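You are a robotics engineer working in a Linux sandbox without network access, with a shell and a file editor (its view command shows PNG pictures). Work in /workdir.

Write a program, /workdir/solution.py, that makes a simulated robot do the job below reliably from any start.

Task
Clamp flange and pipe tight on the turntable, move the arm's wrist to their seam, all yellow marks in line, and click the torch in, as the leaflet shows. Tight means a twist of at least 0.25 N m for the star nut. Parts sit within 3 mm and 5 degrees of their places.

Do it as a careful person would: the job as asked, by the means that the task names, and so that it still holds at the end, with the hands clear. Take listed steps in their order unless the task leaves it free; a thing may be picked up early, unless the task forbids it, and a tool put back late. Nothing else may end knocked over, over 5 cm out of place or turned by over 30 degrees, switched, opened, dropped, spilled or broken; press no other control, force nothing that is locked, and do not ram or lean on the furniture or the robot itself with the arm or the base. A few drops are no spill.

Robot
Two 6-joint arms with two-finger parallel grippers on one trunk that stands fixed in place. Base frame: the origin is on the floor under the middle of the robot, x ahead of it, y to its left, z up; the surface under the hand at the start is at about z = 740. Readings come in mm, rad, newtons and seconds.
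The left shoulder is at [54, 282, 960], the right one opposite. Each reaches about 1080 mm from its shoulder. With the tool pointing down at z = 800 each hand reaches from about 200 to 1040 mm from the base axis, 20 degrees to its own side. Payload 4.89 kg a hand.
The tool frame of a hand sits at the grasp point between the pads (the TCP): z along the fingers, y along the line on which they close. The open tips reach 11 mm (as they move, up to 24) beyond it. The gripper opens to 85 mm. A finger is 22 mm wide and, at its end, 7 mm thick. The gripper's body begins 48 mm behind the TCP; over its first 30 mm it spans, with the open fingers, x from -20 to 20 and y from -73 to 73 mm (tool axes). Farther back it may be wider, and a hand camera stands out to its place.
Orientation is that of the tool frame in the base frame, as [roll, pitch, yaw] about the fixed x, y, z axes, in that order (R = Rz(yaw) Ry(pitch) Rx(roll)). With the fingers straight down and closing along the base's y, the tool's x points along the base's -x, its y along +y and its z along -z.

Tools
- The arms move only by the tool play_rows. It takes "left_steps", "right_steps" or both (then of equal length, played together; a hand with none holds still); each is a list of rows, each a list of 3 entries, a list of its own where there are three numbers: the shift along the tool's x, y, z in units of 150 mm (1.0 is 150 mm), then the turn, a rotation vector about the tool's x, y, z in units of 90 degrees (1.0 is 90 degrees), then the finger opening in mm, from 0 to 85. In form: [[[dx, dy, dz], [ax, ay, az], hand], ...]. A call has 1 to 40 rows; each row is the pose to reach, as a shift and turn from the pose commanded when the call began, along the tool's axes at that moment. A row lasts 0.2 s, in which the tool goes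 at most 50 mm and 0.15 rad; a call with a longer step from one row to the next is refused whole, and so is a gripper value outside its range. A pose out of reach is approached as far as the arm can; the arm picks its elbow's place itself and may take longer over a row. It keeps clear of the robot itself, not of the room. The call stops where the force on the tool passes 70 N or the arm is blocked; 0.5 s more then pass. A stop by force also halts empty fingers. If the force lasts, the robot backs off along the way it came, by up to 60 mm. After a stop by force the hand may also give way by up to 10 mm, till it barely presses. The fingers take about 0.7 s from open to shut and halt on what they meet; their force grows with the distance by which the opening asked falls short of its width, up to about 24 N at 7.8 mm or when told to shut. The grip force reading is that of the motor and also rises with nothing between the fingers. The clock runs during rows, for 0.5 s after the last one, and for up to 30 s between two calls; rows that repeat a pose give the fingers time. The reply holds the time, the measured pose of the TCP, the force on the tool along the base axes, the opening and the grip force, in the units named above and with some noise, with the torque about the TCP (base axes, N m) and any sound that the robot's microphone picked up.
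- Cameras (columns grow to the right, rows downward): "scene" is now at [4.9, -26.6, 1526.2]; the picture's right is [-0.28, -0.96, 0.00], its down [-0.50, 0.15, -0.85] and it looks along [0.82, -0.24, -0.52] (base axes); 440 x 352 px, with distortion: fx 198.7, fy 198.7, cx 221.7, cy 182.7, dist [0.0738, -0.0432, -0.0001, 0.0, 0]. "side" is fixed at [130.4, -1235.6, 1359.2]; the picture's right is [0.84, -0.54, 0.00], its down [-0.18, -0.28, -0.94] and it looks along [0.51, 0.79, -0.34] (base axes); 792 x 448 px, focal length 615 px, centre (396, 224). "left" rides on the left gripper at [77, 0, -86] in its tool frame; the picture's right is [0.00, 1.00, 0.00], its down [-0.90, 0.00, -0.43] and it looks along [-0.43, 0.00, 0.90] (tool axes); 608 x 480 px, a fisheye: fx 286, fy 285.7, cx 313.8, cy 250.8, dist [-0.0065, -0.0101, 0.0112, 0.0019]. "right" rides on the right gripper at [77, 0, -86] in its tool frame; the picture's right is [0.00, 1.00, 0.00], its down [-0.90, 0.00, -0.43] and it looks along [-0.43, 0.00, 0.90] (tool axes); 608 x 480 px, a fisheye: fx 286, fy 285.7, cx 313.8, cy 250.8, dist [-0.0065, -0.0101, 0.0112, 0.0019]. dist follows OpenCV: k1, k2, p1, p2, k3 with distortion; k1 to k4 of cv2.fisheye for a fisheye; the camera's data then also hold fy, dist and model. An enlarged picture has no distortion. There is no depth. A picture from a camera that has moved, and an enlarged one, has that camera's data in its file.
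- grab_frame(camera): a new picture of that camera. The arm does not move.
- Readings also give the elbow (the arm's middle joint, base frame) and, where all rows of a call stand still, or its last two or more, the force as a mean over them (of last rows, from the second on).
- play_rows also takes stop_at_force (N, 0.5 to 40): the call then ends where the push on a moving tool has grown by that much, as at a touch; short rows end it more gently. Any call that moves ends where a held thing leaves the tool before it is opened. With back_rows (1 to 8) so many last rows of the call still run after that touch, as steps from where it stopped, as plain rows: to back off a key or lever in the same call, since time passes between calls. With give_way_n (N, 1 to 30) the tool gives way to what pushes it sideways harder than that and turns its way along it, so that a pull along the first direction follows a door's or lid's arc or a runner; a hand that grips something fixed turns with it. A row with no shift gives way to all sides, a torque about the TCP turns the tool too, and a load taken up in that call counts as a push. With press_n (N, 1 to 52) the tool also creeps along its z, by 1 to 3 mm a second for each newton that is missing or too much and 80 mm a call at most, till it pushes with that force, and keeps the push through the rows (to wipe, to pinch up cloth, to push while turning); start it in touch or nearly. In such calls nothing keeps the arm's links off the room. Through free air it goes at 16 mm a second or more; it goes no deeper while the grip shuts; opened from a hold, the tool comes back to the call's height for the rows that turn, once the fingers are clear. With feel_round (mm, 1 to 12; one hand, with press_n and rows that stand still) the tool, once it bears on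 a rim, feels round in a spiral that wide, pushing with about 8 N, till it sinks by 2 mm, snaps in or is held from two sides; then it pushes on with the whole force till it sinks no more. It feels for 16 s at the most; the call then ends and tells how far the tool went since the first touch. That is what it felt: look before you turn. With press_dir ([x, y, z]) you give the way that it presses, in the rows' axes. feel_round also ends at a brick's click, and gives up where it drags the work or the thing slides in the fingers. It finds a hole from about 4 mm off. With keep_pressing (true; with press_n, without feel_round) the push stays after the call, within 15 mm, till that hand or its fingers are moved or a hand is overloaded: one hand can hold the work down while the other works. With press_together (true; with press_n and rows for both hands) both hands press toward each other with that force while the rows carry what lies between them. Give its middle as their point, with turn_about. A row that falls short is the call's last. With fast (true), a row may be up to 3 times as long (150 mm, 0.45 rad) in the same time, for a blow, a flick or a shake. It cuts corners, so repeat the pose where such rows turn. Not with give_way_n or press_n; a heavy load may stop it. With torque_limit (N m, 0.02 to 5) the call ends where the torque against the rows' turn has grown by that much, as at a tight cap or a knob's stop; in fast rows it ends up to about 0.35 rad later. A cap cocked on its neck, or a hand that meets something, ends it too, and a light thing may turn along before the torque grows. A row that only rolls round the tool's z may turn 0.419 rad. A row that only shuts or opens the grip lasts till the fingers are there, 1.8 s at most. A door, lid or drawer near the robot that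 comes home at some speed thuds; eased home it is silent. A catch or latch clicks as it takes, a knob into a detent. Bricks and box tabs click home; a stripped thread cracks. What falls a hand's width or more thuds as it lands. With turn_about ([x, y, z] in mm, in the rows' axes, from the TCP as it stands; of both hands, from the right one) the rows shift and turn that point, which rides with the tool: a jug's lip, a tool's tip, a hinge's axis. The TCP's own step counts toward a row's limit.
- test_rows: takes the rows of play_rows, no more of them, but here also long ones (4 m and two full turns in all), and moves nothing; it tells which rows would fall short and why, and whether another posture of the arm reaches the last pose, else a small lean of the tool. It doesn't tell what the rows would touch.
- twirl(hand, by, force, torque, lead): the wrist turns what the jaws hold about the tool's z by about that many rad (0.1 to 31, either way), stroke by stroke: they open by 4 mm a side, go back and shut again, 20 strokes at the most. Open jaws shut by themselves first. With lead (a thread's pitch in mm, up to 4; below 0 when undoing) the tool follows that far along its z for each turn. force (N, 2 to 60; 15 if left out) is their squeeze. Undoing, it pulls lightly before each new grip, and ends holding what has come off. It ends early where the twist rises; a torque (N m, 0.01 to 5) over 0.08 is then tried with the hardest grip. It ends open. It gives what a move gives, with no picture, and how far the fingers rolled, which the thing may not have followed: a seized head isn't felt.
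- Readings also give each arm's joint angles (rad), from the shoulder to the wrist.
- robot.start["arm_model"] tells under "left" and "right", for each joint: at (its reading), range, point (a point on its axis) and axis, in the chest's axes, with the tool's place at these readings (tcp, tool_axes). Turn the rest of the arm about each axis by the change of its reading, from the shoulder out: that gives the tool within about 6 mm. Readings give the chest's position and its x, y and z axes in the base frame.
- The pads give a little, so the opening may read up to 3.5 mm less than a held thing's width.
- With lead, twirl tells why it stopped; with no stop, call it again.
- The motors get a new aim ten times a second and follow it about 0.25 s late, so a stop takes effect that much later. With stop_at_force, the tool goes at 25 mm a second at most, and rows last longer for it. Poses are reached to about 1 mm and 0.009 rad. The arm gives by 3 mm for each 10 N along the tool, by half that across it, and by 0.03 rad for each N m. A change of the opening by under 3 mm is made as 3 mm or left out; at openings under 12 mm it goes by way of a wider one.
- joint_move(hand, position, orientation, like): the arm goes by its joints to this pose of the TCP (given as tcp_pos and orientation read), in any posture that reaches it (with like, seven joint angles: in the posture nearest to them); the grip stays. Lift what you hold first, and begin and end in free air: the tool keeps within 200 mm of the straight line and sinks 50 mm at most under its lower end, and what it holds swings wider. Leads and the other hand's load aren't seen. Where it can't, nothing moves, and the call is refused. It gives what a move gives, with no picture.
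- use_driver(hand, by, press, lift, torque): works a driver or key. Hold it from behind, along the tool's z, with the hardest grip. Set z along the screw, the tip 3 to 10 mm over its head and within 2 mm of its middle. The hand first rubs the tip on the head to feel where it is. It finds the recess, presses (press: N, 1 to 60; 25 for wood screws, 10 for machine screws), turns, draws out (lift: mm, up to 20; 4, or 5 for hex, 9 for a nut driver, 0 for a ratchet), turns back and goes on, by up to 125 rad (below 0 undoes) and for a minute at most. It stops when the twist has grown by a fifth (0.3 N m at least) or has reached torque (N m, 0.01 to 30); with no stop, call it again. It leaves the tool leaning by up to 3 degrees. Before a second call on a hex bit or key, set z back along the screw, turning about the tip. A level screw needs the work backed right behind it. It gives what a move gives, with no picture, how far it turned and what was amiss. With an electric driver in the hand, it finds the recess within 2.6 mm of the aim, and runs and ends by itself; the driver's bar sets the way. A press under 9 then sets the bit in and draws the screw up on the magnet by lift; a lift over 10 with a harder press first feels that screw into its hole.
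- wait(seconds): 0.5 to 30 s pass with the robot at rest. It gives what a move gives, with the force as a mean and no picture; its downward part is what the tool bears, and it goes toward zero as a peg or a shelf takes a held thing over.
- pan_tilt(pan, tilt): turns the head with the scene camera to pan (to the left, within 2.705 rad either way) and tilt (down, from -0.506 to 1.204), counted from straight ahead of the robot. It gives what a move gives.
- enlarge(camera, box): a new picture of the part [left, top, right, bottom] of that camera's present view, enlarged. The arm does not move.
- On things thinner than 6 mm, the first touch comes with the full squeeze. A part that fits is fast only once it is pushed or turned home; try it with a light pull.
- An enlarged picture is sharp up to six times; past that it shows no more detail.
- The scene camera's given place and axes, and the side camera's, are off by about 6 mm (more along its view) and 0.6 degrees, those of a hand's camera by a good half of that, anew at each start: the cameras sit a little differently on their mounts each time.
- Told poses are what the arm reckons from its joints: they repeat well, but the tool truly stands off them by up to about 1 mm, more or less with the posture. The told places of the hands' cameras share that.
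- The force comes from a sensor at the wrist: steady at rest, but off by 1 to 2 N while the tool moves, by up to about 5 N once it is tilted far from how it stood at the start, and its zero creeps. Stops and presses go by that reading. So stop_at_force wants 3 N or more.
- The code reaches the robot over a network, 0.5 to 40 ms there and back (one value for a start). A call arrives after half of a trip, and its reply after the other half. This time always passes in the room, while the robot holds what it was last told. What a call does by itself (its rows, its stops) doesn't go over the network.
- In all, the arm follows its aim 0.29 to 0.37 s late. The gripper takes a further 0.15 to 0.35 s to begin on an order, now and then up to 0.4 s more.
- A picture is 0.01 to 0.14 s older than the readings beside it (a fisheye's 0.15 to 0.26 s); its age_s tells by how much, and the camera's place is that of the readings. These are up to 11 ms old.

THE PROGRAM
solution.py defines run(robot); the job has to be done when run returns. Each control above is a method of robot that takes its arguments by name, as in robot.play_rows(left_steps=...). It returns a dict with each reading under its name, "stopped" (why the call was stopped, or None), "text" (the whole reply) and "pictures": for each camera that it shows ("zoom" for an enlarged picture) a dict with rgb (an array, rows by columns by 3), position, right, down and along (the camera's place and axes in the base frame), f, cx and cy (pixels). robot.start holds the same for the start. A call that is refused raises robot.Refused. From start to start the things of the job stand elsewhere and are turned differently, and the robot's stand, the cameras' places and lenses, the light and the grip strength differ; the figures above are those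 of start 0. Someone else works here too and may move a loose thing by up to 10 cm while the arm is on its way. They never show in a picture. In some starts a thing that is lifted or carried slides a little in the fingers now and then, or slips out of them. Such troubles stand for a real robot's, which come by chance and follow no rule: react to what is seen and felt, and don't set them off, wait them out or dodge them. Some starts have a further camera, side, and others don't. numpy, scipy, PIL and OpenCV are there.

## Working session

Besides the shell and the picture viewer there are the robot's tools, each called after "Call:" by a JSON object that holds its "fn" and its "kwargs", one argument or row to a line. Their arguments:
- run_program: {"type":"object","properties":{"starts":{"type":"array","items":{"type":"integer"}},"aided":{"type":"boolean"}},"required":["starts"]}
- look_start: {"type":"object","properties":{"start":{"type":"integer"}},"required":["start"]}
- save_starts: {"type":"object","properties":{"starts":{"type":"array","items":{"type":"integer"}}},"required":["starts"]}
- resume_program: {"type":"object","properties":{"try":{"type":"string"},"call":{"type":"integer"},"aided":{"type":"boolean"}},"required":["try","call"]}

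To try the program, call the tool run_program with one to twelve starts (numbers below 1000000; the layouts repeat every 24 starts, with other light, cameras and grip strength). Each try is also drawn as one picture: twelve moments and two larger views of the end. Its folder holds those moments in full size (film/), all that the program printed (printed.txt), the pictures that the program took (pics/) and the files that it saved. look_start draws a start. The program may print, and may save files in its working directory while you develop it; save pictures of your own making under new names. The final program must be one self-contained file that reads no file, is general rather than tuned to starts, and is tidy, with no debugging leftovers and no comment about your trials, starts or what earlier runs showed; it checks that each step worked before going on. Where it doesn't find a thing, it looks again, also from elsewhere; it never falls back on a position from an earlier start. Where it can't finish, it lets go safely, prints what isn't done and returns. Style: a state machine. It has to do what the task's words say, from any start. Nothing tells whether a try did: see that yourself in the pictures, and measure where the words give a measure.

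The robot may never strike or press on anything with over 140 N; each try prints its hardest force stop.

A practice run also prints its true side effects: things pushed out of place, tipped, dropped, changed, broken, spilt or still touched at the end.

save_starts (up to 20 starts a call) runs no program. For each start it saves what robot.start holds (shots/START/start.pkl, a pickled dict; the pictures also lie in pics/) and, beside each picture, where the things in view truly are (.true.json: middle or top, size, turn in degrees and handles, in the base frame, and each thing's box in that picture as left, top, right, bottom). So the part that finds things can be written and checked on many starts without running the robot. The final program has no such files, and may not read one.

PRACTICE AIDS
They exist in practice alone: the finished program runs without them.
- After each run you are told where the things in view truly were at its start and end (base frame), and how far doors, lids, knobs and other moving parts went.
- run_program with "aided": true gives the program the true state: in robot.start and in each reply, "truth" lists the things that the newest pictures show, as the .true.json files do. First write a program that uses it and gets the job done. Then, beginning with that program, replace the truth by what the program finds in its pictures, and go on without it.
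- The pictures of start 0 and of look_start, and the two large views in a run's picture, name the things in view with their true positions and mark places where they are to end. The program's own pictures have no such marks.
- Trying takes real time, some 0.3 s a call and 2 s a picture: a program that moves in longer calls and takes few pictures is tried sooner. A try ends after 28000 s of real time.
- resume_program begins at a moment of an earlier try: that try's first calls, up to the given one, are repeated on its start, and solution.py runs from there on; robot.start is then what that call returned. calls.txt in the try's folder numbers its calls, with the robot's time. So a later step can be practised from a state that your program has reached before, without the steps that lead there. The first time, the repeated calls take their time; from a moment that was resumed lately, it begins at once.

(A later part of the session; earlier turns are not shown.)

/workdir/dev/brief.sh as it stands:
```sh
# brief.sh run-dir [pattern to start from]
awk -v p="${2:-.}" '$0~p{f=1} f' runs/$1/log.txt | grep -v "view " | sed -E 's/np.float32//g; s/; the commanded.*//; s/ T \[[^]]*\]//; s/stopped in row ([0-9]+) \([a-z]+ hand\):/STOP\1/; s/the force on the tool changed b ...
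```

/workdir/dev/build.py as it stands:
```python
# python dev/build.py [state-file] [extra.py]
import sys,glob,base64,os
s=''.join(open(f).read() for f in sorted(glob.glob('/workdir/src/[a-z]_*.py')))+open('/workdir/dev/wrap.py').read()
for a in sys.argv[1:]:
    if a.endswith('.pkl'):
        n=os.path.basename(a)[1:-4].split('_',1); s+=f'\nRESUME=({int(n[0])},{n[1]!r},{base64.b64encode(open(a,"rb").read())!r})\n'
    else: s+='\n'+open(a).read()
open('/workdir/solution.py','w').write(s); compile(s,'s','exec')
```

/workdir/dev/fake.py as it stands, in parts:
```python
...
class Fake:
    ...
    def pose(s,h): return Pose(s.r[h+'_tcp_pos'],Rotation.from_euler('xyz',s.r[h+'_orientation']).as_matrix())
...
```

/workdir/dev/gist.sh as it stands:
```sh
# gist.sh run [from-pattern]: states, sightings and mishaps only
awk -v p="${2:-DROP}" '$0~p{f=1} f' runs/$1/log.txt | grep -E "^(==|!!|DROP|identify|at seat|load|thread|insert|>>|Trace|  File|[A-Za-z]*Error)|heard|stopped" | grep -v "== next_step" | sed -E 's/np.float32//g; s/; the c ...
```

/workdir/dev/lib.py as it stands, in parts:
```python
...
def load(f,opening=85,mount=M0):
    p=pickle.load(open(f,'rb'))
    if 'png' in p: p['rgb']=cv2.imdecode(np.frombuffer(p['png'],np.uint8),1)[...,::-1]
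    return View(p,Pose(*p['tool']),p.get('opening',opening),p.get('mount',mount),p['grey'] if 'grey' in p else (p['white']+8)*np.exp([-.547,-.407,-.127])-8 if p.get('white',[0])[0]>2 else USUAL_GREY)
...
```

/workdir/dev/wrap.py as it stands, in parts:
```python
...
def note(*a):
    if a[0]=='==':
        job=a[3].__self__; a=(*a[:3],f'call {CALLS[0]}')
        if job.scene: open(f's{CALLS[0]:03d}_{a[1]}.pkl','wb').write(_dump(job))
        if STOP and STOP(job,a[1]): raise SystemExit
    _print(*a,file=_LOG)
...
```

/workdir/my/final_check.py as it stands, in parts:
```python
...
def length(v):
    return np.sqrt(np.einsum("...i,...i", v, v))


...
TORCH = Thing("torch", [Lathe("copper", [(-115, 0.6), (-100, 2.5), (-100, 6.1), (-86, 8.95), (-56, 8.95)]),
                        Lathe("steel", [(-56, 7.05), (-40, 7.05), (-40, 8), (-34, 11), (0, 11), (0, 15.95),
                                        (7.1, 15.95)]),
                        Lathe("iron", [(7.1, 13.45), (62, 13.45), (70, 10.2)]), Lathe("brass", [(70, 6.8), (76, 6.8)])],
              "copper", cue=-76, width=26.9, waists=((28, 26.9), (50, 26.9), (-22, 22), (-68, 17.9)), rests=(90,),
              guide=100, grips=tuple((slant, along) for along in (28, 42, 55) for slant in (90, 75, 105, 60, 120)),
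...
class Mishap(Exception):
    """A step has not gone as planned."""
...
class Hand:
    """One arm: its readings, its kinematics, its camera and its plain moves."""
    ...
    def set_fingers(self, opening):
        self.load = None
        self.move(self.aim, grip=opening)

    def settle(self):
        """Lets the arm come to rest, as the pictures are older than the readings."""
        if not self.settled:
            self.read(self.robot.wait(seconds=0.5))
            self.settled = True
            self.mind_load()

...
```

View /workdir/runs/036_start121/film.png

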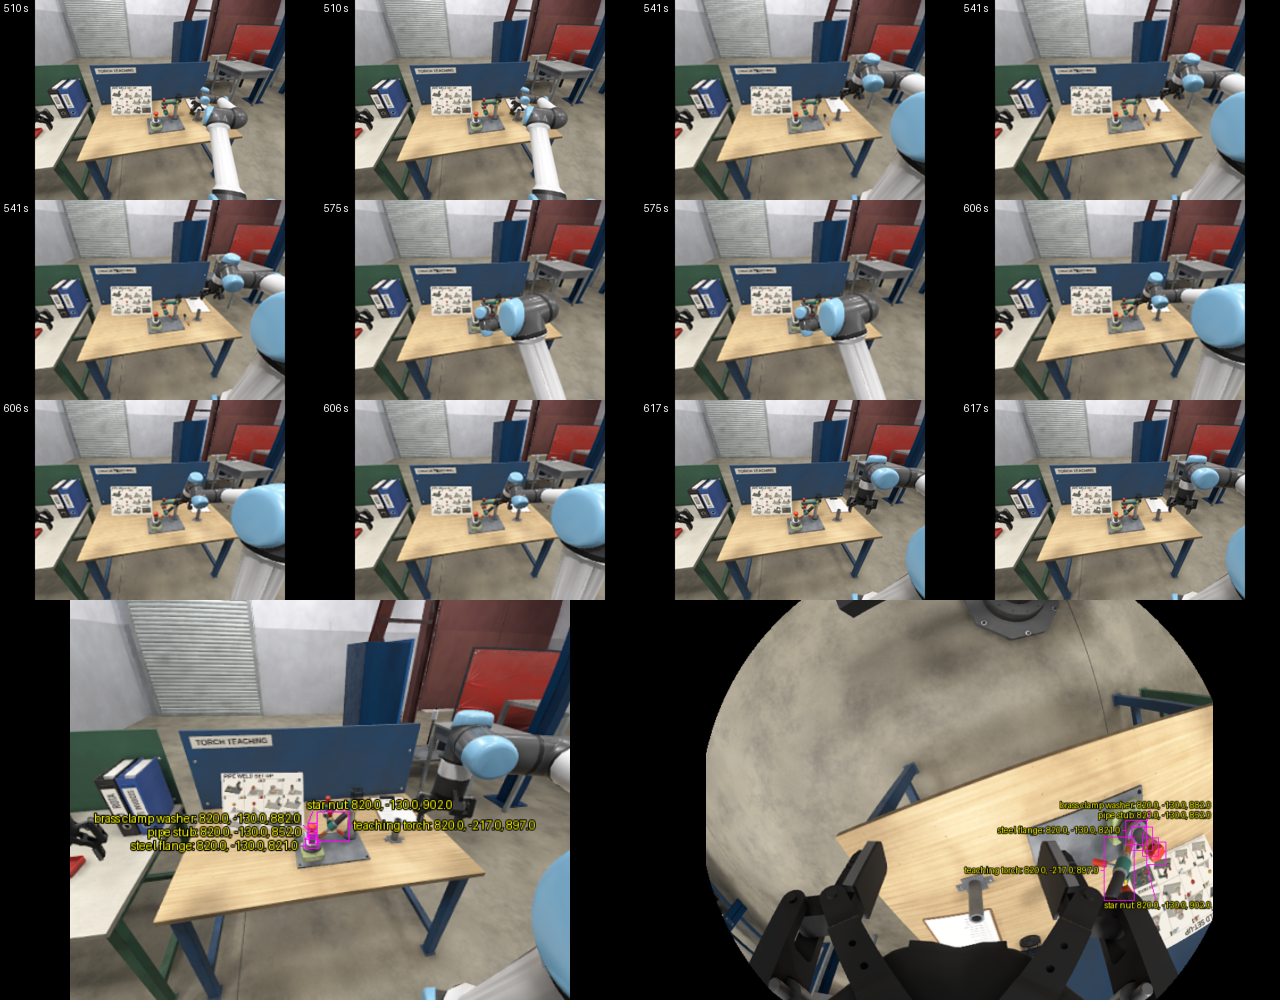

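```bash
cd /workdir && cat > dev/letgo.py <<'E'

# ---- development: opens the fingers once while a thing goes into its seat, to practise the recovery
import random
LET=collections.Counter(); RNG2=random.Random(); GAPS=None; PARTS_TOO=True; SALT2='a'
_play2=Hand.play
def _letting_go(self,poses,**o):
    if not LET: RNG2.seed(repr(self.robot.start['right_tcp_pos'])+SALT2); LET[None]=1
    t=self.load and self.load.thing
    if t and not LET[t] and o.get('stop_at_force')==(7 if t is TORCH else 9) and (PARTS_TOO or t is TORCH):
        LET[t]+=1; rests=[length(p.p-poses[-1].p) for p in poses]
        want=RNG2.choice(GAPS) if GAPS and t is TORCH else RNG2.uniform(10,112) if t is TORCH else rests[0]*RNG2.uniform(0.55,1.05)
        k=int(np.argmin(np.abs(np.array(rests)-want))); note('DROP',t.name,'short of its goal by',round(rests[k]))
        _play2(self,poses[:k+1],**o); load=self.load; self.slipped_at=self.pose@load.pose
        self.set_fingers(min(load.width+26,85)); self.settle(); self.grip=0
        raise Mishap(f'the {t.name} was let go')
    return _play2(self,poses,**o)
Hand.play=_letting_go
E
python dev/build.py dev/letgo.py
```

```text
(no output)
```

Call:
{"fn": "run_program", "kwargs": {
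  "starts": [132,133,134,135,136,137,138,139,140,141,142,143]
}}

```text
start 132: the program ran to its end; ended at 645 s after 269 calls; force stops 0; side effects: none; picture: runs/037_start132/film.png
truly, at the start (base frame, mm): copper mandrel middle [713.0, -50.0, 758.0], turned -82.0 degrees; steel flange middle [837.0, -97.0, 746.0], turned -119.0 degrees; pipe stub middle [659.0, -267.0, 765.0], turned -170.0 degrees; brass clamp washer middle [689.0, 37.0, 745.0], turned -82.0 degrees; star nut middle [915.0, 114.0, 755.0], turned 130.0 degrees; teaching torch middle [752.0, -740.0, 756.0], turned 72.0 degrees; forearm middle [788.0, -452.0, 910.0], turned to 45.0 degrees (shut 15.0, open 120.0); wrist middle [743.0, -512.0, 901.0], turned to 0.0 degrees (shut 0.0, open 60.0); upper arm middle [855.0, -440.0, 945.0], turned to 90.0 degrees (shut -15.0, open 105.0)
truly, at the end (base frame, mm): copper mandrel middle [820.0, -230.0, 825.0], turned -102.0 degrees; steel flange middle [820.0, -230.0, 821.0], turned -12.0 degrees; pipe stub middle [820.0, -230.0, 852.0], turned -162.0 degrees; brass clamp washer middle [820.0, -230.0, 882.0], turned -104.0 degrees; star nut middle [820.0, -230.0, 902.0], turned 74.0 degrees; teaching torch middle [820.0, -318.0, 897.0], turned 118.0 degrees; wrist middle [828.0, -328.0, 893.0], turned to 45.4 degrees (shut 0.0, open 60.0)
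truly, parts that move: forearm turns from 15 (shut) to 120 (open) degrees: 45 at the start, 44.6 to 92.3 on the way, 90.2 at the end; wrist turns from 0 (shut) to 60 (open) degrees: 0 at the start, 0 to 45.6 on the way, 45.4 at the end; upper arm turns from -15 (shut) to 105 (open) degrees: 90 at the start, -0.7 to 90.4 on the way, -0 at the end
Trouble: the mandrel was let go
Trouble: the flange was let go
Trouble: the pipe was let go
Trouble: the washer was let go
Trouble: the star nut was let go
Trouble: the torch slipped out
Trouble: the torch was let go
end: attempts {'mandrel': 2, 'flange': 3, 'pipe': 2, 'washer': 2, 'star nut': 4, 'torch': 6}

start 133: the program ran to its end; ended at 653 s after 292 calls; force stops 0; side effects: none; picture: runs/037_start133/film.png
truly, at the start (base frame, mm): copper mandrel middle [747.0, 86.0, 758.0], turned 79.0 degrees; steel flange middle [684.0, -47.0, 746.0], turned 135.0 degrees; pipe stub middle [947.0, 198.0, 765.0], turned 121.0 degrees; brass clamp washer middle [901.0, 71.0, 745.0], turned -89.0 degrees; star nut middle [866.0, 153.0, 755.0], turned 3.0 degrees; teaching torch middle [1032.0, -304.0, 756.0], turned 94.0 degrees; forearm middle [788.0, -302.0, 910.0], turned to 45.0 degrees (shut 15.0, open 120.0); wrist middle [743.0, -362.0, 901.0], turned to 0.0 degrees (shut 0.0, open 60.0); upper arm middle [856.0, -290.0, 945.0], turned to 90.0 degrees (shut -15.0, open 105.0)
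truly, at the end (base frame, mm): copper mandrel middle [820.0, -80.0, 825.0], turned 92.0 degrees; steel flange middle [820.0, -80.0, 821.0], turned 134.0 degrees; pipe stub middle [820.0, -80.0, 852.0], turned -117.0 degrees; brass clamp washer middle [820.0, -80.0, 882.0], turned -113.0 degrees; star nut middle [820.0, -80.0, 902.0], turned -34.0 degrees; teaching torch middle [820.0, -167.0, 897.0], turned 126.0 degrees
truly, parts that move: forearm turns from 15 (shut) to 120 (open) degrees: 45 at the start, 44.9 to 91.9 on the way, 90.3 at the end; wrist turns from 0 (shut) to 60 (open) degrees: 0 at the start, 0 to 45.6 on the way, 45.4 at the end; upper arm turns from -15 (shut) to 105 (open) degrees: 90 at the start, -0.3 to 90.5 on the way, -0.2 at the end
Trouble: the mandrel slipped out
Trouble: the mandrel was let go
Trouble: the flange was let go
Trouble: the pipe slipped out
Trouble: the pipe was let go
Trouble: the washer was let go
Trouble: the star nut was let go
Trouble: the torch was let go
end: attempts {'mandrel': 5, 'flange': 2, 'pipe': 6, 'washer': 2, 'star nut': 4, 'torch': 3}

start 134: the program ran to its end; ended at 655 s after 273 calls; force stops 0; side effects: none; picture: runs/037_start134/film.png
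truly, at the start (base frame, mm): copper mandrel middle [682.0, 34.0, 758.0], turned 18.0 degrees; steel flange middle [856.0, 174.0, 746.0], turned -104.0 degrees; pipe stub middle [810.0, 287.0, 765.0], turned -126.0 degrees; brass clamp washer middle [796.0, 36.0, 745.0], turned -122.0 degrees; star nut middle [673.0, -77.0, 755.0], turned 17.0 degrees; teaching torch middle [778.0, -494.0, 756.0], turned -118.0 degrees; forearm middle [788.0, -352.0, 910.0], turned to 45.0 degrees (shut 15.0, open 120.0); wrist middle [743.0, -412.0, 901.0], turned to 0.0 degrees (shut 0.0, open 60.0); upper arm middle [856.0, -340.0, 945.0], turned to 90.0 degrees (shut -15.0, open 105.0)
truly, at the end (base frame, mm): copper mandrel middle [820.0, -130.0, 825.0], turned -5.0 degrees; steel flange middle [820.0, -131.0, 821.0], turned -68.0 degrees; pipe stub middle [820.0, -131.0, 852.0], turned -150.0 degrees; brass clamp washer middle [820.0, -130.0, 882.0], turned -128.0 degrees; star nut middle [820.0, -130.0, 902.0], turned -16.0 degrees; teaching torch middle [820.0, -217.0, 897.0], turned 148.0 degrees
truly, parts that move: forearm turns from 15 (shut) to 120 (open) degrees: 45 at the start, 44.5 to 90.1 on the way, 90.1 at the end; wrist turns from 0 (shut) to 60 (open) degrees: 0 at the start, 0 to 45.5 on the way, 45.4 at the end; upper arm turns from -15 (shut) to 105 (open) degrees: 90 at the start, -0.4 to 90.3 on the way, -0.2 at the end
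Trouble: the mandrel was let go
Trouble: the flange was let go
Trouble: the pipe was let go
Trouble: the washer was let go
Trouble: the star nut was let go
Trouble: the torch was let go
end: attempts {'mandrel': 2, 'flange': 3, 'pipe': 3, 'washer': 2, 'star nut': 3, 'torch': 4}

start 135: the program ran to its end; ended at 684 s after 292 calls; force stops 0; side effects: none; picture: runs/037_start135/film.png
truly, at the start (base frame, mm): copper mandrel middle [887.0, 233.0, 758.0], turned 88.0 degrees; steel flange middle [663.0, -19.0, 746.0], turned 101.0 degrees; pipe stub middle [977.0, 154.0, 765.0], turned -169.0 degrees; brass clamp washer middle [695.0, 176.0, 745.0], turned 95.0 degrees; star nut middle [821.0, 5.0, 755.0], turned 166.0 degrees; teaching torch middle [874.0, -625.0, 756.0], turned 141.0 degrees; forearm middle [788.0, -352.0, 910.0], turned to 45.0 degrees (shut 15.0, open 120.0); wrist middle [743.0, -412.0, 901.0], turned to 0.0 degrees (shut 0.0, open 60.0); upper arm middle [856.0, -340.0, 945.0], turned to 90.0 degrees (shut -15.0, open 105.0)
truly, at the end (base frame, mm): copper mandrel middle [820.0, -130.0, 825.0], turned 62.0 degrees; steel flange middle [820.0, -130.0, 821.0], turned 88.0 degrees; pipe stub middle [820.0, -130.0, 852.0], turned 177.0 degrees; brass clamp washer middle [820.0, -130.0, 882.0], turned 77.0 degrees; star nut middle [820.0, -130.0, 902.0], turned 132.0 degrees; teaching torch middle [820.0, -217.0, 897.0], turned -105.0 degrees
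truly, parts that move: forearm turns from 15 (shut) to 120 (open) degrees: 45 at the start, 45 to 91.4 on the way, 90.2 at the end; wrist turns from 0 (shut) to 60 (open) degrees: 0 at the start, 0 to 45.4 on the way, 45.3 at the end; upper arm turns from -15 (shut) to 105 (open) degrees: 90 at the start, -0.3 to 90.4 on the way, -0.2 at the end
Trouble: the mandrel was let go
Trouble: the flange was let go
Trouble: the pipe was let go
Trouble: the washer was let go
Trouble: the star nut was let go
Trouble: the torch was let go
end: attempts {'mandrel': 3, 'flange': 3, 'pipe': 3, 'washer': 2, 'star nut': 3, 'torch': 5}

start 136: the program ran to its end; ended at 610 s after 256 calls; force stops 0; side effects: none; picture: runs/037_start136/film.png
truly, at the start (base frame, mm): copper mandrel middle [790.0, 172.0, 758.0], turned 42.0 degrees; steel flange middle [793.0, -1.0, 746.0], turned 31.0 degrees; pipe stub middle [718.0, 58.0, 765.0], turned 100.0 degrees; brass clamp washer middle [947.0, 62.0, 745.0], turned -9.0 degrees; star nut middle [655.0, -165.0, 755.0], turned 49.0 degrees; teaching torch middle [878.0, -500.0, 756.0], turned 58.0 degrees; wrist middle [743.0, -412.0, 901.0], turned to 0.0 degrees (shut 0.0, open 60.0); forearm middle [788.0, -352.0, 910.0], turned to 45.0 degrees (shut 15.0, open 120.0); upper arm middle [856.0, -340.0, 945.0], turned to 90.0 degrees (shut -15.0, open 105.0)
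truly, at the end (base frame, mm): copper mandrel middle [820.0, -130.0, 825.0], turned 27.0 degrees; steel flange middle [820.0, -130.0, 821.0], turned 75.0 degrees; pipe stub middle [820.0, -130.0, 852.0], turned 82.0 degrees; brass clamp washer middle [820.0, -130.0, 882.0], turned 22.0 degrees; star nut middle [820.0, -130.0, 902.0], turned 23.0 degrees; teaching torch middle [820.0, -218.0, 897.0], turned -9.0 degrees
truly, parts that move: wrist turns from 0 (shut) to 60 (open) degrees: 0 at the start, 0 to 46.2 on the way, 45.4 at the end; forearm turns from 15 (shut) to 120 (open) degrees: 45 at the start, 44.4 to 90.3 on the way, 90.2 at the end; upper arm turns from -15 (shut) to 105 (open) degrees: 90 at the start, -0.4 to 90.2 on the way, -0.2 at the end
Trouble: the mandrel was let go
Trouble: the flange was let go
Trouble: the pipe was let go
Trouble: the washer was let go
Trouble: the star nut was let go
Trouble: the torch was let go
end: attempts {'mandrel': 2, 'flange': 2, 'pipe': 2, 'washer': 3, 'star nut': 3, 'torch': 4}

start 137: the program ran to its end; ended at 624 s after 262 calls; force stops 0; side effects: none; picture: runs/037_start137/film.png
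truly, at the start (base frame, mm): copper mandrel middle [877.0, 28.0, 758.0], turned 98.0 degrees; steel flange middle [816.0, 171.0, 746.0], turned -164.0 degrees; pipe stub middle [668.0, -207.0, 765.0], turned -103.0 degrees; brass clamp washer middle [774.0, 10.0, 745.0], turned -159.0 degrees; star nut middle [924.0, 204.0, 755.0], turned -12.0 degrees; teaching torch middle [945.0, -457.0, 756.0], turned 93.0 degrees; wrist middle [743.0, -412.0, 901.0], turned to 0.0 degrees (shut 0.0, open 60.0); forearm middle [788.0, -352.0, 910.0], turned to 45.0 degrees (shut 15.0, open 120.0); upper arm middle [856.0, -340.0, 945.0], turned to 90.0 degrees (shut -15.0, open 105.0)
truly, at the end (base frame, mm): copper mandrel middle [820.0, -130.0, 825.0], turned 88.0 degrees; steel flange middle [820.0, -130.0, 821.0], turned -178.0 degrees; pipe stub middle [820.0, -130.0, 852.0], turned -119.0 degrees; brass clamp washer middle [820.0, -130.0, 882.0], turned -162.0 degrees; star nut middle [820.0, -130.0, 902.0], turned -81.0 degrees; teaching torch middle [820.0, -218.0, 897.0], turned 21.0 degrees
truly, parts that move: wrist turns from 0 (shut) to 60 (open) degrees: 0 at the start, 0 to 46.4 on the way, 45.4 at the end; forearm turns from 15 (shut) to 120 (open) degrees: 45 at the start, 44.3 to 90.3 on the way, 90.3 at the end; upper arm turns from -15 (shut) to 105 (open) degrees: 90 at the start, -0.6 to 90.2 on the way, -0.2 at the end
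Trouble: the mandrel was let go
Trouble: the flange was let go
Trouble: the pipe was let go
Trouble: the washer was let go
Trouble: the star nut was let go
Trouble: the torch was let go
end: attempts {'mandrel': 2, 'flange': 2, 'pipe': 2, 'washer': 2, 'star nut': 4, 'torch': 4}

start 138: the program ran to its end; ended at 729 s after 289 calls; force stops 0; side effects: none; picture: runs/037_start138/film.png
truly, at the start (base frame, mm): copper mandrel middle [832.0, 162.0, 758.0], turned -70.0 degrees; steel flange middle [896.0, 33.0, 746.0], turned 4.0 degrees; pipe stub middle [707.0, 23.0, 765.0], turned -53.0 degrees; brass clamp washer middle [716.0, -125.0, 745.0], turned 100.0 degrees; star nut middle [921.0, 207.0, 755.0], turned -24.0 degrees; teaching torch middle [810.0, -390.0, 761.0], turned -179.0 degrees; forearm middle [788.0, -352.0, 910.0], turned to 45.0 degrees (shut 15.0, open 120.0); wrist middle [743.0, -412.0, 901.0], turned to 0.0 degrees (shut 0.0, open 60.0); upper arm middle [856.0, -340.0, 945.0], turned to 90.0 degrees (shut -15.0, open 105.0)
truly, at the end (base frame, mm): copper mandrel middle [820.0, -131.0, 825.0], turned -97.0 degrees; steel flange middle [820.0, -130.0, 821.0], turned 7.0 degrees; pipe stub middle [820.0, -131.0, 852.0], turned -58.0 degrees; brass clamp washer middle [820.0, -131.0, 882.0], turned 86.0 degrees; star nut middle [820.0, -130.0, 902.0], turned -79.0 degrees; teaching torch middle [820.0, -217.0, 897.0], turned -166.0 degrees
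truly, parts that move: forearm turns from 15 (shut) to 120 (open) degrees: 45 at the start, 44.5 to 90.2 on the way, 90.2 at the end; wrist turns from 0 (shut) to 60 (open) degrees: 0 at the start, 0 to 45.5 on the way, 45.4 at the end; upper arm turns from -15 (shut) to 105 (open) degrees: 90 at the start, -0.4 to 90.2 on the way, -0.2 at the end
Trouble: the mandrel was let go
Trouble: the flange was let go
Trouble: the pipe was let go
Trouble: the washer was let go
Trouble: the star nut was let go
Trouble: the torch slipped out
Trouble: the torch was let go
end: attempts {'mandrel': 2, 'flange': 4, 'pipe': 2, 'washer': 2, 'star nut': 4, 'torch': 7}

start 139: the program ran to its end; ended at 837 s after 357 calls; force stops 0; side effects: none; picture: runs/037_start139/film.png
truly, at the start (base frame, mm): copper mandrel middle [964.0, -59.0, 758.0], turned -175.0 degrees; steel flange middle [931.0, 96.0, 746.0], turned -135.0 degrees; pipe stub middle [771.0, 150.0, 765.0], turned -25.0 degrees; brass clamp washer middle [678.0, 140.0, 745.0], turned 150.0 degrees; star nut middle [729.0, -186.0, 755.0], turned -149.0 degrees; teaching torch middle [761.0, -549.0, 756.0], turned 70.0 degrees; wrist middle [743.0, -462.0, 901.0], turned to 0.0 degrees (shut 0.0, open 60.0); forearm middle [788.0, -402.0, 910.0], turned to 45.0 degrees (shut 15.0, open 120.0); upper arm middle [856.0, -390.0, 945.0], turned to 90.0 degrees (shut -15.0, open 105.0)
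truly, at the end (base frame, mm): copper mandrel middle [820.0, -180.0, 825.0], turned 131.0 degrees; steel flange middle [820.0, -180.0, 821.0], turned -127.0 degrees; pipe stub middle [820.0, -180.0, 852.0], turned -48.0 degrees; brass clamp washer middle [820.0, -180.0, 882.0], turned 132.0 degrees; star nut middle [820.0, -180.0, 902.0], turned -171.0 degrees; teaching torch middle [824.0, -345.0, 914.0], turned 149.0 degrees; wrist middle [829.0, -276.0, 892.0], turned to 60.0 degrees (shut 0.0, open 60.0)
truly, parts that move: wrist turns from 0 (shut) to 60 (open) degrees: 0 at the start, 0 to 60 on the way, 60 at the end; forearm turns from 15 (shut) to 120 (open) degrees: 45 at the start, 44 to 90.4 on the way, 90.2 at the end; upper arm turns from -15 (shut) to 105 (open) degrees: 90 at the start, -0.2 to 90.4 on the way, -0.2 at the end
Trouble: the mandrel was let go
Trouble: the flange was let go
Trouble: the pipe was let go
Trouble: the washer was let go
Trouble: the star nut was let go
Trouble: the torch was let go
Not done: wrist, torch
end: attempts {'mandrel': 3, 'flange': 3, 'pipe': 2, 'washer': 2, 'star nut': 3, 'torch': 27}

start 140: the program ran to its end; ended at 773 s after 335 calls; force stops 0; side effects: none; picture: runs/037_start140/film.png
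truly, at the start (base frame, mm): copper mandrel middle [756.0, 190.0, 758.0], turned 154.0 degrees; steel flange middle [964.0, 18.0, 746.0], turned -50.0 degrees; pipe stub middle [779.0, 17.0, 765.0], turned -178.0 degrees; brass clamp washer middle [963.0, 176.0, 745.0], turned -104.0 degrees; star nut middle [848.0, 7.0, 755.0], turned 176.0 degrees; teaching torch middle [929.0, -462.0, 758.0], turned -21.0 degrees; wrist middle [743.0, -412.0, 901.0], turned to 0.0 degrees (shut 0.0, open 60.0); forearm middle [788.0, -352.0, 910.0], turned to 45.0 degrees (shut 15.0, open 120.0); upper arm middle [856.0, -340.0, 945.0], turned to 90.0 degrees (shut -15.0, open 105.0)
truly, at the end (base frame, mm): copper mandrel middle [820.0, -130.0, 825.0], turned 123.0 degrees; steel flange middle [820.0, -131.0, 821.0], turned -25.0 degrees; pipe stub middle [820.0, -130.0, 852.0], turned -176.0 degrees; brass clamp washer middle [820.0, -130.0, 882.0], turned -135.0 degrees; star nut middle [820.0, -130.0, 902.0], turned 142.0 degrees; teaching torch middle [820.0, -217.0, 897.0], turned 177.0 degrees
truly, parts that move: wrist turns from 0 (shut) to 60 (open) degrees: 0 at the start, 0 to 49.3 on the way, 45.4 at the end; forearm turns from 15 (shut) to 120 (open) degrees: 45 at the start, 44.4 to 91.3 on the way, 90.1 at the end; upper arm turns from -15 (shut) to 105 (open) degrees: 90 at the start, -0.5 to 90.2 on the way, -0.3 at the end
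Trouble: the fingers didn't close on the mandrel
Trouble: the mandrel was let go
Trouble: the flange was let go
Trouble: the pipe was let go
Trouble: the washer was let go
Trouble: the star nut was let go
Trouble: the torch was let go
end: attempts {'mandrel': 5, 'flange': 4, 'pipe': 2, 'washer': 3, 'star nut': 3, 'wrist': 2, 'torch': 5}

start 141: the program ran to its end; ended at 677 s after 287 calls; force stops 0; side effects: none; picture: runs/037_start141/film.png
truly, at the start (base frame, mm): copper mandrel middle [762.0, 76.0, 758.0], turned -133.0 degrees; steel flange middle [736.0, 211.0, 746.0], turned -66.0 degrees; pipe stub middle [896.0, -46.0, 765.0], turned -18.0 degrees; brass clamp washer middle [722.0, -127.0, 745.0], turned 5.0 degrees; star nut middle [974.0, 19.0, 755.0], turned -17.0 degrees; teaching torch middle [762.0, -561.0, 756.0], turned -122.0 degrees; forearm middle [788.0, -402.0, 910.0], turned to 45.0 degrees (shut 15.0, open 120.0); wrist middle [743.0, -462.0, 901.0], turned to 0.0 degrees (shut 0.0, open 60.0); upper arm middle [856.0, -390.0, 945.0], turned to 90.0 degrees (shut -15.0, open 105.0)
truly, at the end (base frame, mm): copper mandrel middle [820.0, -180.0, 825.0], turned -152.0 degrees; steel flange middle [820.0, -180.0, 821.0], turned -91.0 degrees; pipe stub middle [820.0, -180.0, 852.0], turned -13.0 degrees; brass clamp washer middle [820.0, -180.0, 882.0], turned -3.0 degrees; star nut middle [820.0, -180.0, 902.0], turned -8.0 degrees; teaching torch middle [820.0, -267.0, 897.0], turned 140.0 degrees; wrist middle [829.0, -278.0, 893.0], turned to 45.4 degrees (shut 0.0, open 60.0)
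truly, parts that move: forearm turns from 15 (shut) to 120 (open) degrees: 45 at the start, 44.7 to 91.1 on the way, 90.2 at the end; wrist turns from 0 (shut) to 60 (open) degrees: 0 at the start, 0 to 60 on the way, 45.4 at the end; upper arm turns from -15 (shut) to 105 (open) degrees: 90 at the start, -0.4 to 90.2 on the way, -0.2 at the end
Trouble: the mandrel was let go
Trouble: the flange was let go
Trouble: the pipe was let go
Trouble: the washer was let go
Trouble: the star nut was let go
Trouble: the torch was let go
end: attempts {'mandrel': 2, 'flange': 2, 'pipe': 2, 'washer': 2, 'star nut': 4, 'wrist': 2, 'torch': 5}

start 142: the program ran to its end; ended at 285 s after 241 calls; force stops 0; side effects: tp mandrel on the floor; picture: runs/037_start142/film.png
truly, at the start (base frame, mm): copper mandrel middle [670.0, -58.0, 758.0], turned 59.0 degrees; steel flange middle [663.0, 79.0, 746.0], turned 112.0 degrees; pipe stub middle [713.0, 232.0, 765.0], turned 146.0 degrees; brass clamp washer middle [804.0, 71.0, 745.0], turned 162.0 degrees; star nut middle [780.0, 226.0, 755.0], turned 71.0 degrees; teaching torch middle [761.0, -454.0, 756.0], turned -151.0 degrees; forearm middle [788.0, -352.0, 910.0], turned to 45.0 degrees (shut 15.0, open 120.0); wrist middle [743.0, -412.0, 901.0], turned to 0.0 degrees (shut 0.0, open 60.0); upper arm middle [856.0, -340.0, 945.0], turned to 90.0 degrees (shut -15.0, open 105.0)
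truly, at the end (base frame, mm): copper mandrel middle [652.0, -98.0, 18.0], turned 102.0 degrees; steel flange middle [663.0, 79.0, 746.0], turned 112.0 degrees; pipe stub middle [713.0, 232.0, 765.0], turned 146.0 degrees; brass clamp washer middle [804.0, 71.0, 745.0], turned 162.0 degrees; star nut middle [780.0, 226.0, 755.0], turned 71.0 degrees; teaching torch middle [761.0, -454.0, 756.0], turned -151.0 degrees; wrist middle [743.0, -412.0, 901.0], turned to 0.0 degrees (shut 0.0, open 60.0); forearm middle [788.0, -352.0, 910.0], turned to 45.0 degrees (shut 15.0, open 120.0); upper arm middle [856.0, -340.0, 945.0], turned to 90.0 degrees (shut -15.0, open 105.0)
truly, parts that move: forearm turns from 15 (shut) to 120 (open) degrees: 45 at the start, 45 to 45 on the way, 45 at the end; wrist turns from 0 (shut) to 60 (open) degrees: 0 at the start, 0 to 0 on the way, 0 at the end; upper arm turns from -15 (shut) to 105 (open) degrees: 90 at the start, 90 to 90 on the way, 90 at the end
Trouble: the mandrel slipped out
Not done: mandrel, flange, pipe, washer, star nut, wrist, forearm, upper arm, torch
end: attempts {'mandrel': 28}

start 143: the program ran to its end; ended at 578 s after 239 calls; force stops 0; side effects: none; picture: runs/037_start143/film.png
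truly, at the start (base frame, mm): copper mandrel middle [662.0, -44.0, 758.0], turned -78.0 degrees; steel flange middle [743.0, 28.0, 746.0], turned 71.0 degrees; pipe stub middle [817.0, 227.0, 765.0], turned -131.0 degrees; brass clamp washer middle [786.0, 163.0, 745.0], turned 102.0 degrees; star nut middle [651.0, 103.0, 755.0], turned -65.0 degrees; teaching torch middle [927.0, -559.0, 756.0], turned -113.0 degrees; forearm middle [788.0, -352.0, 910.0], turned to 45.0 degrees (shut 15.0, open 120.0); wrist middle [743.0, -412.0, 901.0], turned to 0.0 degrees (shut 0.0, open 60.0); upper arm middle [856.0, -340.0, 945.0], turned to 90.0 degrees (shut -15.0, open 105.0)
truly, at the end (base frame, mm): copper mandrel middle [820.0, -130.0, 825.0], turned -93.0 degrees; steel flange middle [820.0, -130.0, 821.0], turned 110.0 degrees; pipe stub middle [820.0, -130.0, 852.0], turned -160.0 degrees; brass clamp washer middle [820.0, -130.0, 882.0], turned 86.0 degrees; star nut middle [820.0, -130.0, 902.0], turned -113.0 degrees; teaching torch middle [820.0, -217.0, 897.0], turned 150.0 degrees
truly, parts that move: forearm turns from 15 (shut) to 120 (open) degrees: 45 at the start, 44.8 to 90.9 on the way, 90.2 at the end; wrist turns from 0 (shut) to 60 (open) degrees: 0 at the start, 0 to 45.5 on the way, 45.4 at the end; upper arm turns from -15 (shut) to 105 (open) degrees: 90 at the start, -0.5 to 90.3 on the way, -0.2 at the end
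Trouble: the mandrel was let go
Trouble: the flange was let go
Trouble: the pipe was let go
Trouble: the washer was let go
Trouble: the star nut was let go
Trouble: the torch was let go
end: attempts {'mandrel': 2, 'flange': 3, 'pipe': 2, 'washer': 2, 'star nut': 3, 'torch': 3}
```

```bash
cd /workdir && sh dev/brief.sh 037_start142 "== approach" | head -40; echo; sh dev/brief.sh 037_start139 "DROP torch" | head -60
```

```text
== approach mandrel call 51
 52   68.9 r [666.3 -59.7  98.1] z [0.41, 0.11, -0.91] q6 5 F [0.4 1.5 2. ] op 49.3 
 53   69.9 r [666.2 -59.3  98.2] z [0.41, 0.11, -0.91] q6 5 F [0.1 1.8 1.4] op 49.3 
identify mandrel [1.32] [669.8 -59.1 740.1] [ 0. -0.  1.]
 55   70.9 r [666.2 -60.2  98.3] z [0.41, 0.11, -0.91] q6 5 F [0.1 2.2 1.1] op 49.3 
== pick mandrel call 55
 56   73.9 r [666.6 -60.   37.9] z [0.41, 0.11, -0.91] q6 5 F [-0.1  1.9  1.1] op 49.3 
 57   75.8 r [666.5 -60.   37.7] z [0.41, 0.11, -0.91] q6 5 F [0.2 2.2 1.4] op 25.9 
 58   77.2 r [666.5 -60.5  98. ] z [0.41, 0.11, -0.91] q6 5 F [-0.3  1.4 -1.2] op 25.9 
== thread mandrel call 58
 59   79.6 r [ 791.6 -119.3  229.8] z [0.41, 0.08, -0.91] q6 2 F [-0.3  1.9  1.2] op 0.0 heard: thud STOP10 the held thing left the tool
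>> Trouble: the mandrel slipped out
== recover mandrel call 59
 60   80.8 r [ 791.6 -119.5  229.5] z [0.41, 0.08, -0.91] q6 2 F [0.2 1.9 1.1] op 19.9 heard: thud
 61   83.0 r [ 775.5 -122.6  265.2] z [0.41, 0.08, -0.91] q6 2 F [0.5 1.9 1.4] op 19.9 
== check_seat mandrel call 61
 62   84.6 r [ 819.6 -130.9  214.4] z [0.32, 0.12, -0.94] q6 0 F [-0.4  1.6  1.4] op 85.0 
 63   85.6 r [ 819.5 -130.9  214.5] z [0.32, 0.12, -0.94] q6 0 F [-0.2  1.4  1.1] op 85.0 
at seat mandrel 0.16 [ 0.2 -0.9 72.3] [0.002, -0.001, 1.0]
== next_step mandrel call 64
== find mandrel call 64
 65   87.7 r [ 639.8 -100.8  389.4] z [0.34, 0.0, -0.94] q6 18 F [0.7 1.3 0.5] op 85.0 
 66   88.7 r [ 639.8 -100.8  389.7] z [0.34, 0.0, -0.94] q6 18 F [0.4 1.3 0.9] op 85.0 
identify flange [1.32] [661.9  79.5 740. ] [0. 0. 1.]
identify pipe [1.49] [712.2 233.  740. ] [ 0. -0.  1.]
identify washer [1.33] [803.7  71.7 740. ] [-0. -0.  1.]
identify star nut [1.4] [779.4 227.1 740. ] [0. 0. 1.]
 72   92.3 r [ 500.3 -450.2  379.9] z [0.0, 0.0, -1.0] q6 -0 F [0.  0.  0.2] op 85.0 
 73   94.5 l [638.2 138.6 389.1] z [0.34, 0.01, -0.94] q6 -15 F [ 0.3 -0.1  0.4] op 85.0 
 74   95.5 l [638.5 138.9 389. ] z [0.34, 0.0, -0.94] q6 -15 F [ 0.3 -0.7  0.8] op 85.0 
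identify flange [1.32] [661.9  79.4 740. ] [ 0. -0.  1.]
identify pipe [1.48] [711.9 232.5 740. ] [-0.  0.  1.]
identify washer [1.33] [803.4  71.9 740. ] [ 0. -0.  1.]
identify star nut [1.34] [778.8 226.8 740. ] [0. 0. 1.]
 80   98.9 l [499.6 450.3 379.9] z [0.0, -0.0, -1.0] q6 0 F [ 0.3 -0.2 -0.3] op 85.0 
 81  100.5 r [ 639.4 -461.1  389.7] z [0.34, -0.0, -0.94] q6 -19 F [0.4 1.2 1.5] op 85.0 
 82  101.5 r [ 639.3 -461.1  389.3] z [0.34, -0.0, -0.94] q6 -19 F [0.4 1.2 1. ] op 85.0 
identify flange [1.02] [661.8  80.6 740. ] [0. 0. 1.]
identify washer [1.36] [804.   73.5 740. ] [-0. -0.  1.]
identify star nut [1.42] [779.6 230.  740. ] [-0. -0.  1.]

DROP torch short of its goal by 109
233  557.7 r [ 811.1 -372.8  274.8] z [0.77, -0.45, -0.46] q6 54 F [-0.3 -1.8 -4.3] op 26.8 
234  559.0 r [ 811.  -372.8  274.9] z [0.77, -0.45, -0.46] q6 54 F [-0.7 -1.4 -2.2] op 52.8 heard: click
235  560.0 r [ 811.  -372.8  274.8] z [0.77, -0.45, -0.46] q6 54 F [-0.7 -1.2 -1.5] op 52.8 
>> Trouble: the torch was let go
== recover torch call 235
236  561.3 r [ 811.  -372.8  274.9] z [0.77, -0.45, -0.46] q6 54 F [-0.7 -1.3 -1.5] op 72.8 
237  563.6 r [ 780.5 -354.6  293.2] z [0.77, -0.45, -0.45] q6 55 F [ 0.2 -1.5 -1.8] op 72.8 
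== check_seat torch call 237
238  564.7 r [ 780.6 -354.6  292.9] z [0.77, -0.45, -0.46] q6 55 F [ 0.2 -1.6 -1.9] op 72.8 
joints [ 0.5 89.7 46.1] [-0.   0.8 -0.2] 0.41 0.29
joints [ 0.3 89.6 60.1] [-0.   0.8 -0.3] 0.52 0.97
240  571.0 r [ 710.1 -371.4  300.8] z [0.42, 0.0, -0.91] q6 -8 F [ 0.6 -0.8 -0.1] op 84.8 
241  572.0 r [ 710.2 -371.4  300.8] z [0.42, -0.0, -0.91] q6 -8 F [ 0.6 -0.9 -0. ] op 84.8 
joints [-0.6 90.5 60.1] [0.  0.2 0.2] 0.7 1.23
joints [-0.6 90.5 60.4] [0.  0.2 0.2] 0.69 1.07
243  578.8 r [ 819.5 -284.3  266. ] z [0.34, 0.06, -0.94] q6 -0 F [ 0.  -0.5  0.5] op 84.8 
244  579.8 r [ 819.5 -284.3  266. ] z [0.34, 0.06, -0.94] q6 -0 F [-0.1 -0.8  0.5] op 84.8 
at seat torch 0.61 [-0.3 -0.2 79.4] [-0.01, -0.868, 0.497]
at seat torch 1.24 [-5.2 32.1 74.4] [0.031, -0.981, 0.193]
== next_step torch call 245
== approach torch call 245
246  588.0 r [ 824.5 -390.   253.2] z [0.15, -0.19, -0.97] q6 82 F [ 0.2 -0.2  0. ] op 48.8 
247  589.1 r [ 824.5 -390.   253.2] z [0.15, -0.19, -0.97] q6 82 F [ 0.2 -0.   0.3] op 48.8 
at seat torch 0.75 [-0.1  0.1 80.6] [-0.004, -0.863, 0.505]
at seat torch 0.84 [-1.2 32.3 73.6] [0.004, -0.989, 0.15]
== next_step torch call 248
== find torch call 248
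249  596.3 r [ 640.8 -511.2  391.1] z [0.34, 0.0, -0.94] q6 -25 F [ 0.3 -0.6  0.2] op 84.8 
250  597.3 r [ 640.9 -511.1  391.1] z [0.34, 0.0, -0.94] q6 -25 F [ 0.3 -0.8  0.3] op 84.8 
252  598.9 r [ 751.4 -650.3  391.7] z [0.34, -0.0, -0.94] q6 -31 F [-0.4 -0.7  0.3] op 84.8 
253  599.9 r [ 751.4 -650.7  390.8] z [0.34, -0.0, -0.94] q6 -31 F [-0.3 -0.7  0.2] op 84.8 
255  602.4 r [ 747.1 -331.1  388.9] z [0.34, -0.0, -0.94] q6 -4 F [ 0.2 -0.6  0. ] op 84.8 
256  603.4 r [ 747.  -331.3  388.9] z [0.34, -0.0, -0.94] q6 -4 F [ 0.3 -0.7  0.2] op 84.8 
258  606.8 r [ 636.6 -152.2  388. ] z [0.35, -0.01, -0.94] q6 14 F [ 0.5 -1.5  0.2] op 84.8 
259  607.9 r [ 636.5 -152.1  388.2] z [0.35, -0.0, -0.94] q6 14 F [ 0.5 -1.2  0.2] op 84.8 
identify torch [0.95] none at [ 961.5 -376.9  740. ]
262  621.4 r [ 500.9 -450.3  379.5] z [0.0, 0.01, -1.0] q6 -1 F [ 0.5 -0.5  0.2] op 84.8 
263  623.9 l [639.1  88.9 390.6] z [0.34, 0.0, -0.94] q6 -20 F [-1.3 -0.4 -1.5] op 85.2 
264  624.9 l [639.2  88.8 390.4] z [0.34, 0.0, -0.94] q6 -20 F [-0.8  0.1 -1.2] op 85.2 
identify torch [0.95] none at [ 973.5 -552.9  740. ]
== check_seat torch call 266
267  639.3 l [499.8 450.1 380.2] z [0.0, -0.0, -1.0] q6 -0 F [ 0.4 -0.5 -0.3] op 85.2 
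268  641.2 r [ 710.2 -369.8  299.2] z [0.42, 0.01, -0.91] q6 -8 F [ 0.  -1.1  0.3] op 84.8 
269  642.3 r [ 710.3 -370.   299. ] z [0.42, 0.01, -0.91] q6 -8 F [-0.1 -0.7  0.3] op 84.8 
joints [-0.5 90.4 60.4] [ 0.1 -0.1  0.1] 0.66 1.12
joints [-0.4 90.4 60.4] [ 0.1 -0.1  0.1] 0.67 1.11
271  647.2 r [ 819.6 -282.4  263.9] z [0.33, 0.06, -0.94] q6 -0 F [ 0.  -0.8  0.4] op 84.8 
272  648.2 r [ 819.6 -282.6  263.8] z [0.33, 0.06, -0.94] q6 -0 F [-0.3 -0.6  0.3] op 84.8 
at seat torch 0.59 [-0.3 -0.2 78.3] [-0.012, -0.87, 0.493]
at seat torch 1.19 [-5.8 33.5 74.6] [0.037, -0.982, 0.187]
== next_step torch call 273
== approach torch call 273
274  655.3 r [ 825.1 -389.4  250.2] z [0.14, -0.18, -0.97] q6 82 F [ 0.5 -1.1  0. ] op 48.8 
275  656.3 r [ 825.1 -389.2  250.1] z [0.14, -0.18, -0.97] q6 81 F [ 0.4 -0.7 -0.1] op 48.8 
at seat torch 0.73 [-0.   0.1 80.4] [-0.002, -0.866, 0.5]
at seat torch 0.89 [-1.5 33.3 73.5] [0.008, -0.99, 0.142]
== next_step torch call 276
== find torch call 276
277  662.9 r [ 750.9 -650.5  388.5] z [0.34, 0.01, -0.94] q6 -31 F [ 0.1 -0.4  0.1] op 84.8 
```

```bash
cd /workdir && for n in 132 133 134 135 136 137 138 140 141 143; do echo "--- $n"; sh dev/gist.sh 037_start$n "DROP torch" 110 | grep -E "DROP|at seat|==|>>|insert" | awk '{printf "%s | ", $0} END{print ""}' | sed -E 's/ torch//g; s/call //g; s/== //g' | cut -c1-600; done
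```

```text
--- 132
DROP short of its goal by 20 | >> Trouble: the was let go | recover 248 | check_seat 250 | at seat 1.29 [0.6 0.8 2.1] [-0.002, -0.712, 0.703] | click_in 253 | check_seat 260 | at seat 1.29 [0.1 0.6 1.3] [-0.001, -0.712, 0.702] | finish 268 | 
--- 133
DROP short of its goal by 20 | >> Trouble: the was let go | recover 272 | check_seat 274 | at seat 1.3 [0.2 0.6 1.6] [-0.003, -0.71, 0.704] | click_in 277 | check_seat 283 | at seat 1.32 [-0.4  0.3  0.9] [-0.003, -0.711, 0.703] | finish 291 | 
--- 134
DROP short of its goal by 55 | >> Trouble: the was let go | recover 236 | check_seat 238 | at seat 0.48 [-0.  -0.1 54.2] [-0.005, -0.708, 0.706] | at seat 1.19 [-1.1 12.4 37.7] [0.011, -0.832, 0.554] | approach 241 | at seat 0.79 [-0.8  0.1 23.6] [0.007, -0.709, 0.705] | at seat 1.36 [-0.3 12.  38.1] [0.0, -0.834, 0.552] | pick 245 | insert 248 | insert: gap 0.7681033510328407 | check_seat 255 | at seat 1.34 [-0.1  0.5  0.3] [-0.001, -0.708, 0.706] | click_in 258 | check_seat 264 | at seat 1.32 [-0.2  0.5  0.8] [-0.003, -0.712, 0.703] | finish 272 | 
--- 135
DROP short of its goal by 109 | >> Trouble: the was let go | recover 250 | check_seat 252 | at seat 0.39 [-0.5 -0.5 49.6] [-0.008, -0.714, 0.7] | at seat 0.68 [-2.5  5.  -3.2] [-0.011, -0.992, 0.123] | find 257 | approach 261 | pick 265 | insert 268 | insert: gap 2.2191780982510787 | check_seat 275 | at seat 1.25 [-0.1  0.1  2.1] [-0.01, -0.709, 0.705] | click_in 278 | check_seat 283 | at seat 1.33 [-0.6  0.   0.9] [-0.004, -0.711, 0.703] | finish 291 | 
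--- 136
DROP short of its goal by 40 | >> Trouble: the was let go | recover 217 | check_seat 219 | at seat 0.73 [-0.  -0.3 34. ] [-0.016, -0.727, 0.686] | at seat 1.26 [-0.7  5.5 34.1] [0.008, -0.779, 0.627] | approach 222 | at seat 1.11 [ 0.   0.1 26.7] [0.006, -0.698, 0.716] | pick 226 | insert 229 | insert: gap 0.9817541315624637 | check_seat 239 | at seat 1.25 [0.1 0.3 1.4] [-0.003, -0.707, 0.707] | click_in 242 | check_seat 247 | at seat 1.25 [-0.4  0.3  1.1] [-0.005, -0.71, 0.704] | finish 255 | 
--- 137
DROP short of its goal by 45 | >> Trouble: the was let go | recover 217 | check_seat 219 | at seat 0.56 [ 0.1  0.5 26.5] [-0.006, -0.709, 0.705] | at seat 1.04 [-2.9  8.5 36.5] [-0.007, -0.793, 0.609] | approach 222 | at seat 1.03 [-0.6  0.3 27.3] [0.011, -0.716, 0.698] | at seat 1.03 [-0.9  0.3 27.9] [0.01, -0.707, 0.707] | pick 229 | insert 232 | insert: gap 1.2281966888611653 | check_seat 242 | at seat 1.34 [-0.4  0.2  1.3] [-0.007, -0.71, 0.704] | click_in 247 | check_seat 253 | at seat 1.32 [-0.3  0.5  1.3] [-0.005, -0.711, 0.703] | finish 261 | 
--- 138
DROP short of its goal by 50 | >> Trouble: the was let go | recover 252 | check_seat 254 | at seat 0.46 [-0.5 -0.4 54.3] [0.001, -0.709, 0.705] | at seat 1.25 [ 0.3  7.3 35.2] [-0.008, -0.801, 0.598] | approach 257 | at seat 0.87 [-0.3  0.1 37.3] [0.005, -0.715, 0.699] | at seat 1.41 [ 0.5  8.3 35.5] [-0.009, -0.803, 0.595] | pick 261 | insert 264 | insert: gap 0.6760744604001377 | check_seat 271 | at seat 1.33 [0.1 0.3 0.3] [-0.003, -0.712, 0.702] | click_in 274 | check_seat 280 | at seat 1.31 [-0.6  0.2  1.1] [-0.004, -0.712, 0.702] | finish 288 | 
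--- 140
DROP short of its goal by 74 | >> Trouble: the was let go | recover 266 | check_seat 268 | at seat 0.67 [-0.2 -0.1 57. ] [-0.001, -0.753, 0.658] | at seat 1.34 [-1.2 13.7 51.5] [0.011, -0.861, 0.508] | approach 276 | at seat 0.91 [ 0.3  0.2 54. ] [-0.006, -0.754, 0.656] | at seat 1.38 [-0.4 13.8 51.3] [0.009, -0.867, 0.499] | pick 280 | set_down 283 | turn_joint wrist 289 | approach 301 | pick 305 | insert 308 | insert: gap 0.7805552595212789 | check_seat 316 | at seat 1.29 [-0.1  0.2  1.1] [-0.004, -0.709, 0.706] | click_in 319 | check_seat 326 | at seat 1.27 [-0.6  0.   1. ] [-0.005, -0.711,
--- 141
DROP short of its goal by 84 | >> Trouble: the was let go | recover 220 | check_seat 222 | at seat 0.59 [-0.2 -0.1 65.3] [-0.007, -0.865, 0.501] | at seat 1.22 [-1.7 17.6 60.9] [0.024, -0.958, 0.287] | approach 230 | at seat 0.85 [ 0.7  0.1 63.3] [-0.012, -0.869, 0.495] | at seat 1.36 [-0.8 17.5 60.6] [0.012, -0.958, 0.287] | pick 234 | set_down 237 | turn_joint wrist 242 | approach 255 | pick 259 | insert 262 | insert: gap 0.9308358182635632 | check_seat 269 | at seat 1.3 [0.3 0.8 1.1] [-0.002, -0.708, 0.706] | click_in 272 | check_seat 278 | at seat 1.32 [-0.3  0.7  1.5] [-0.004, -0.711, 0.7
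--- 143
DROP short of its goal by 20 | >> Trouble: the was let go | recover 219 | check_seat 221 | at seat 1.33 [0.3 0.9 1.1] [-0.003, -0.709, 0.706] | click_in 224 | check_seat 230 | at seat 1.32 [-0.1  0.7  0.8] [-0.004, -0.712, 0.703] | finish 238 | 
```

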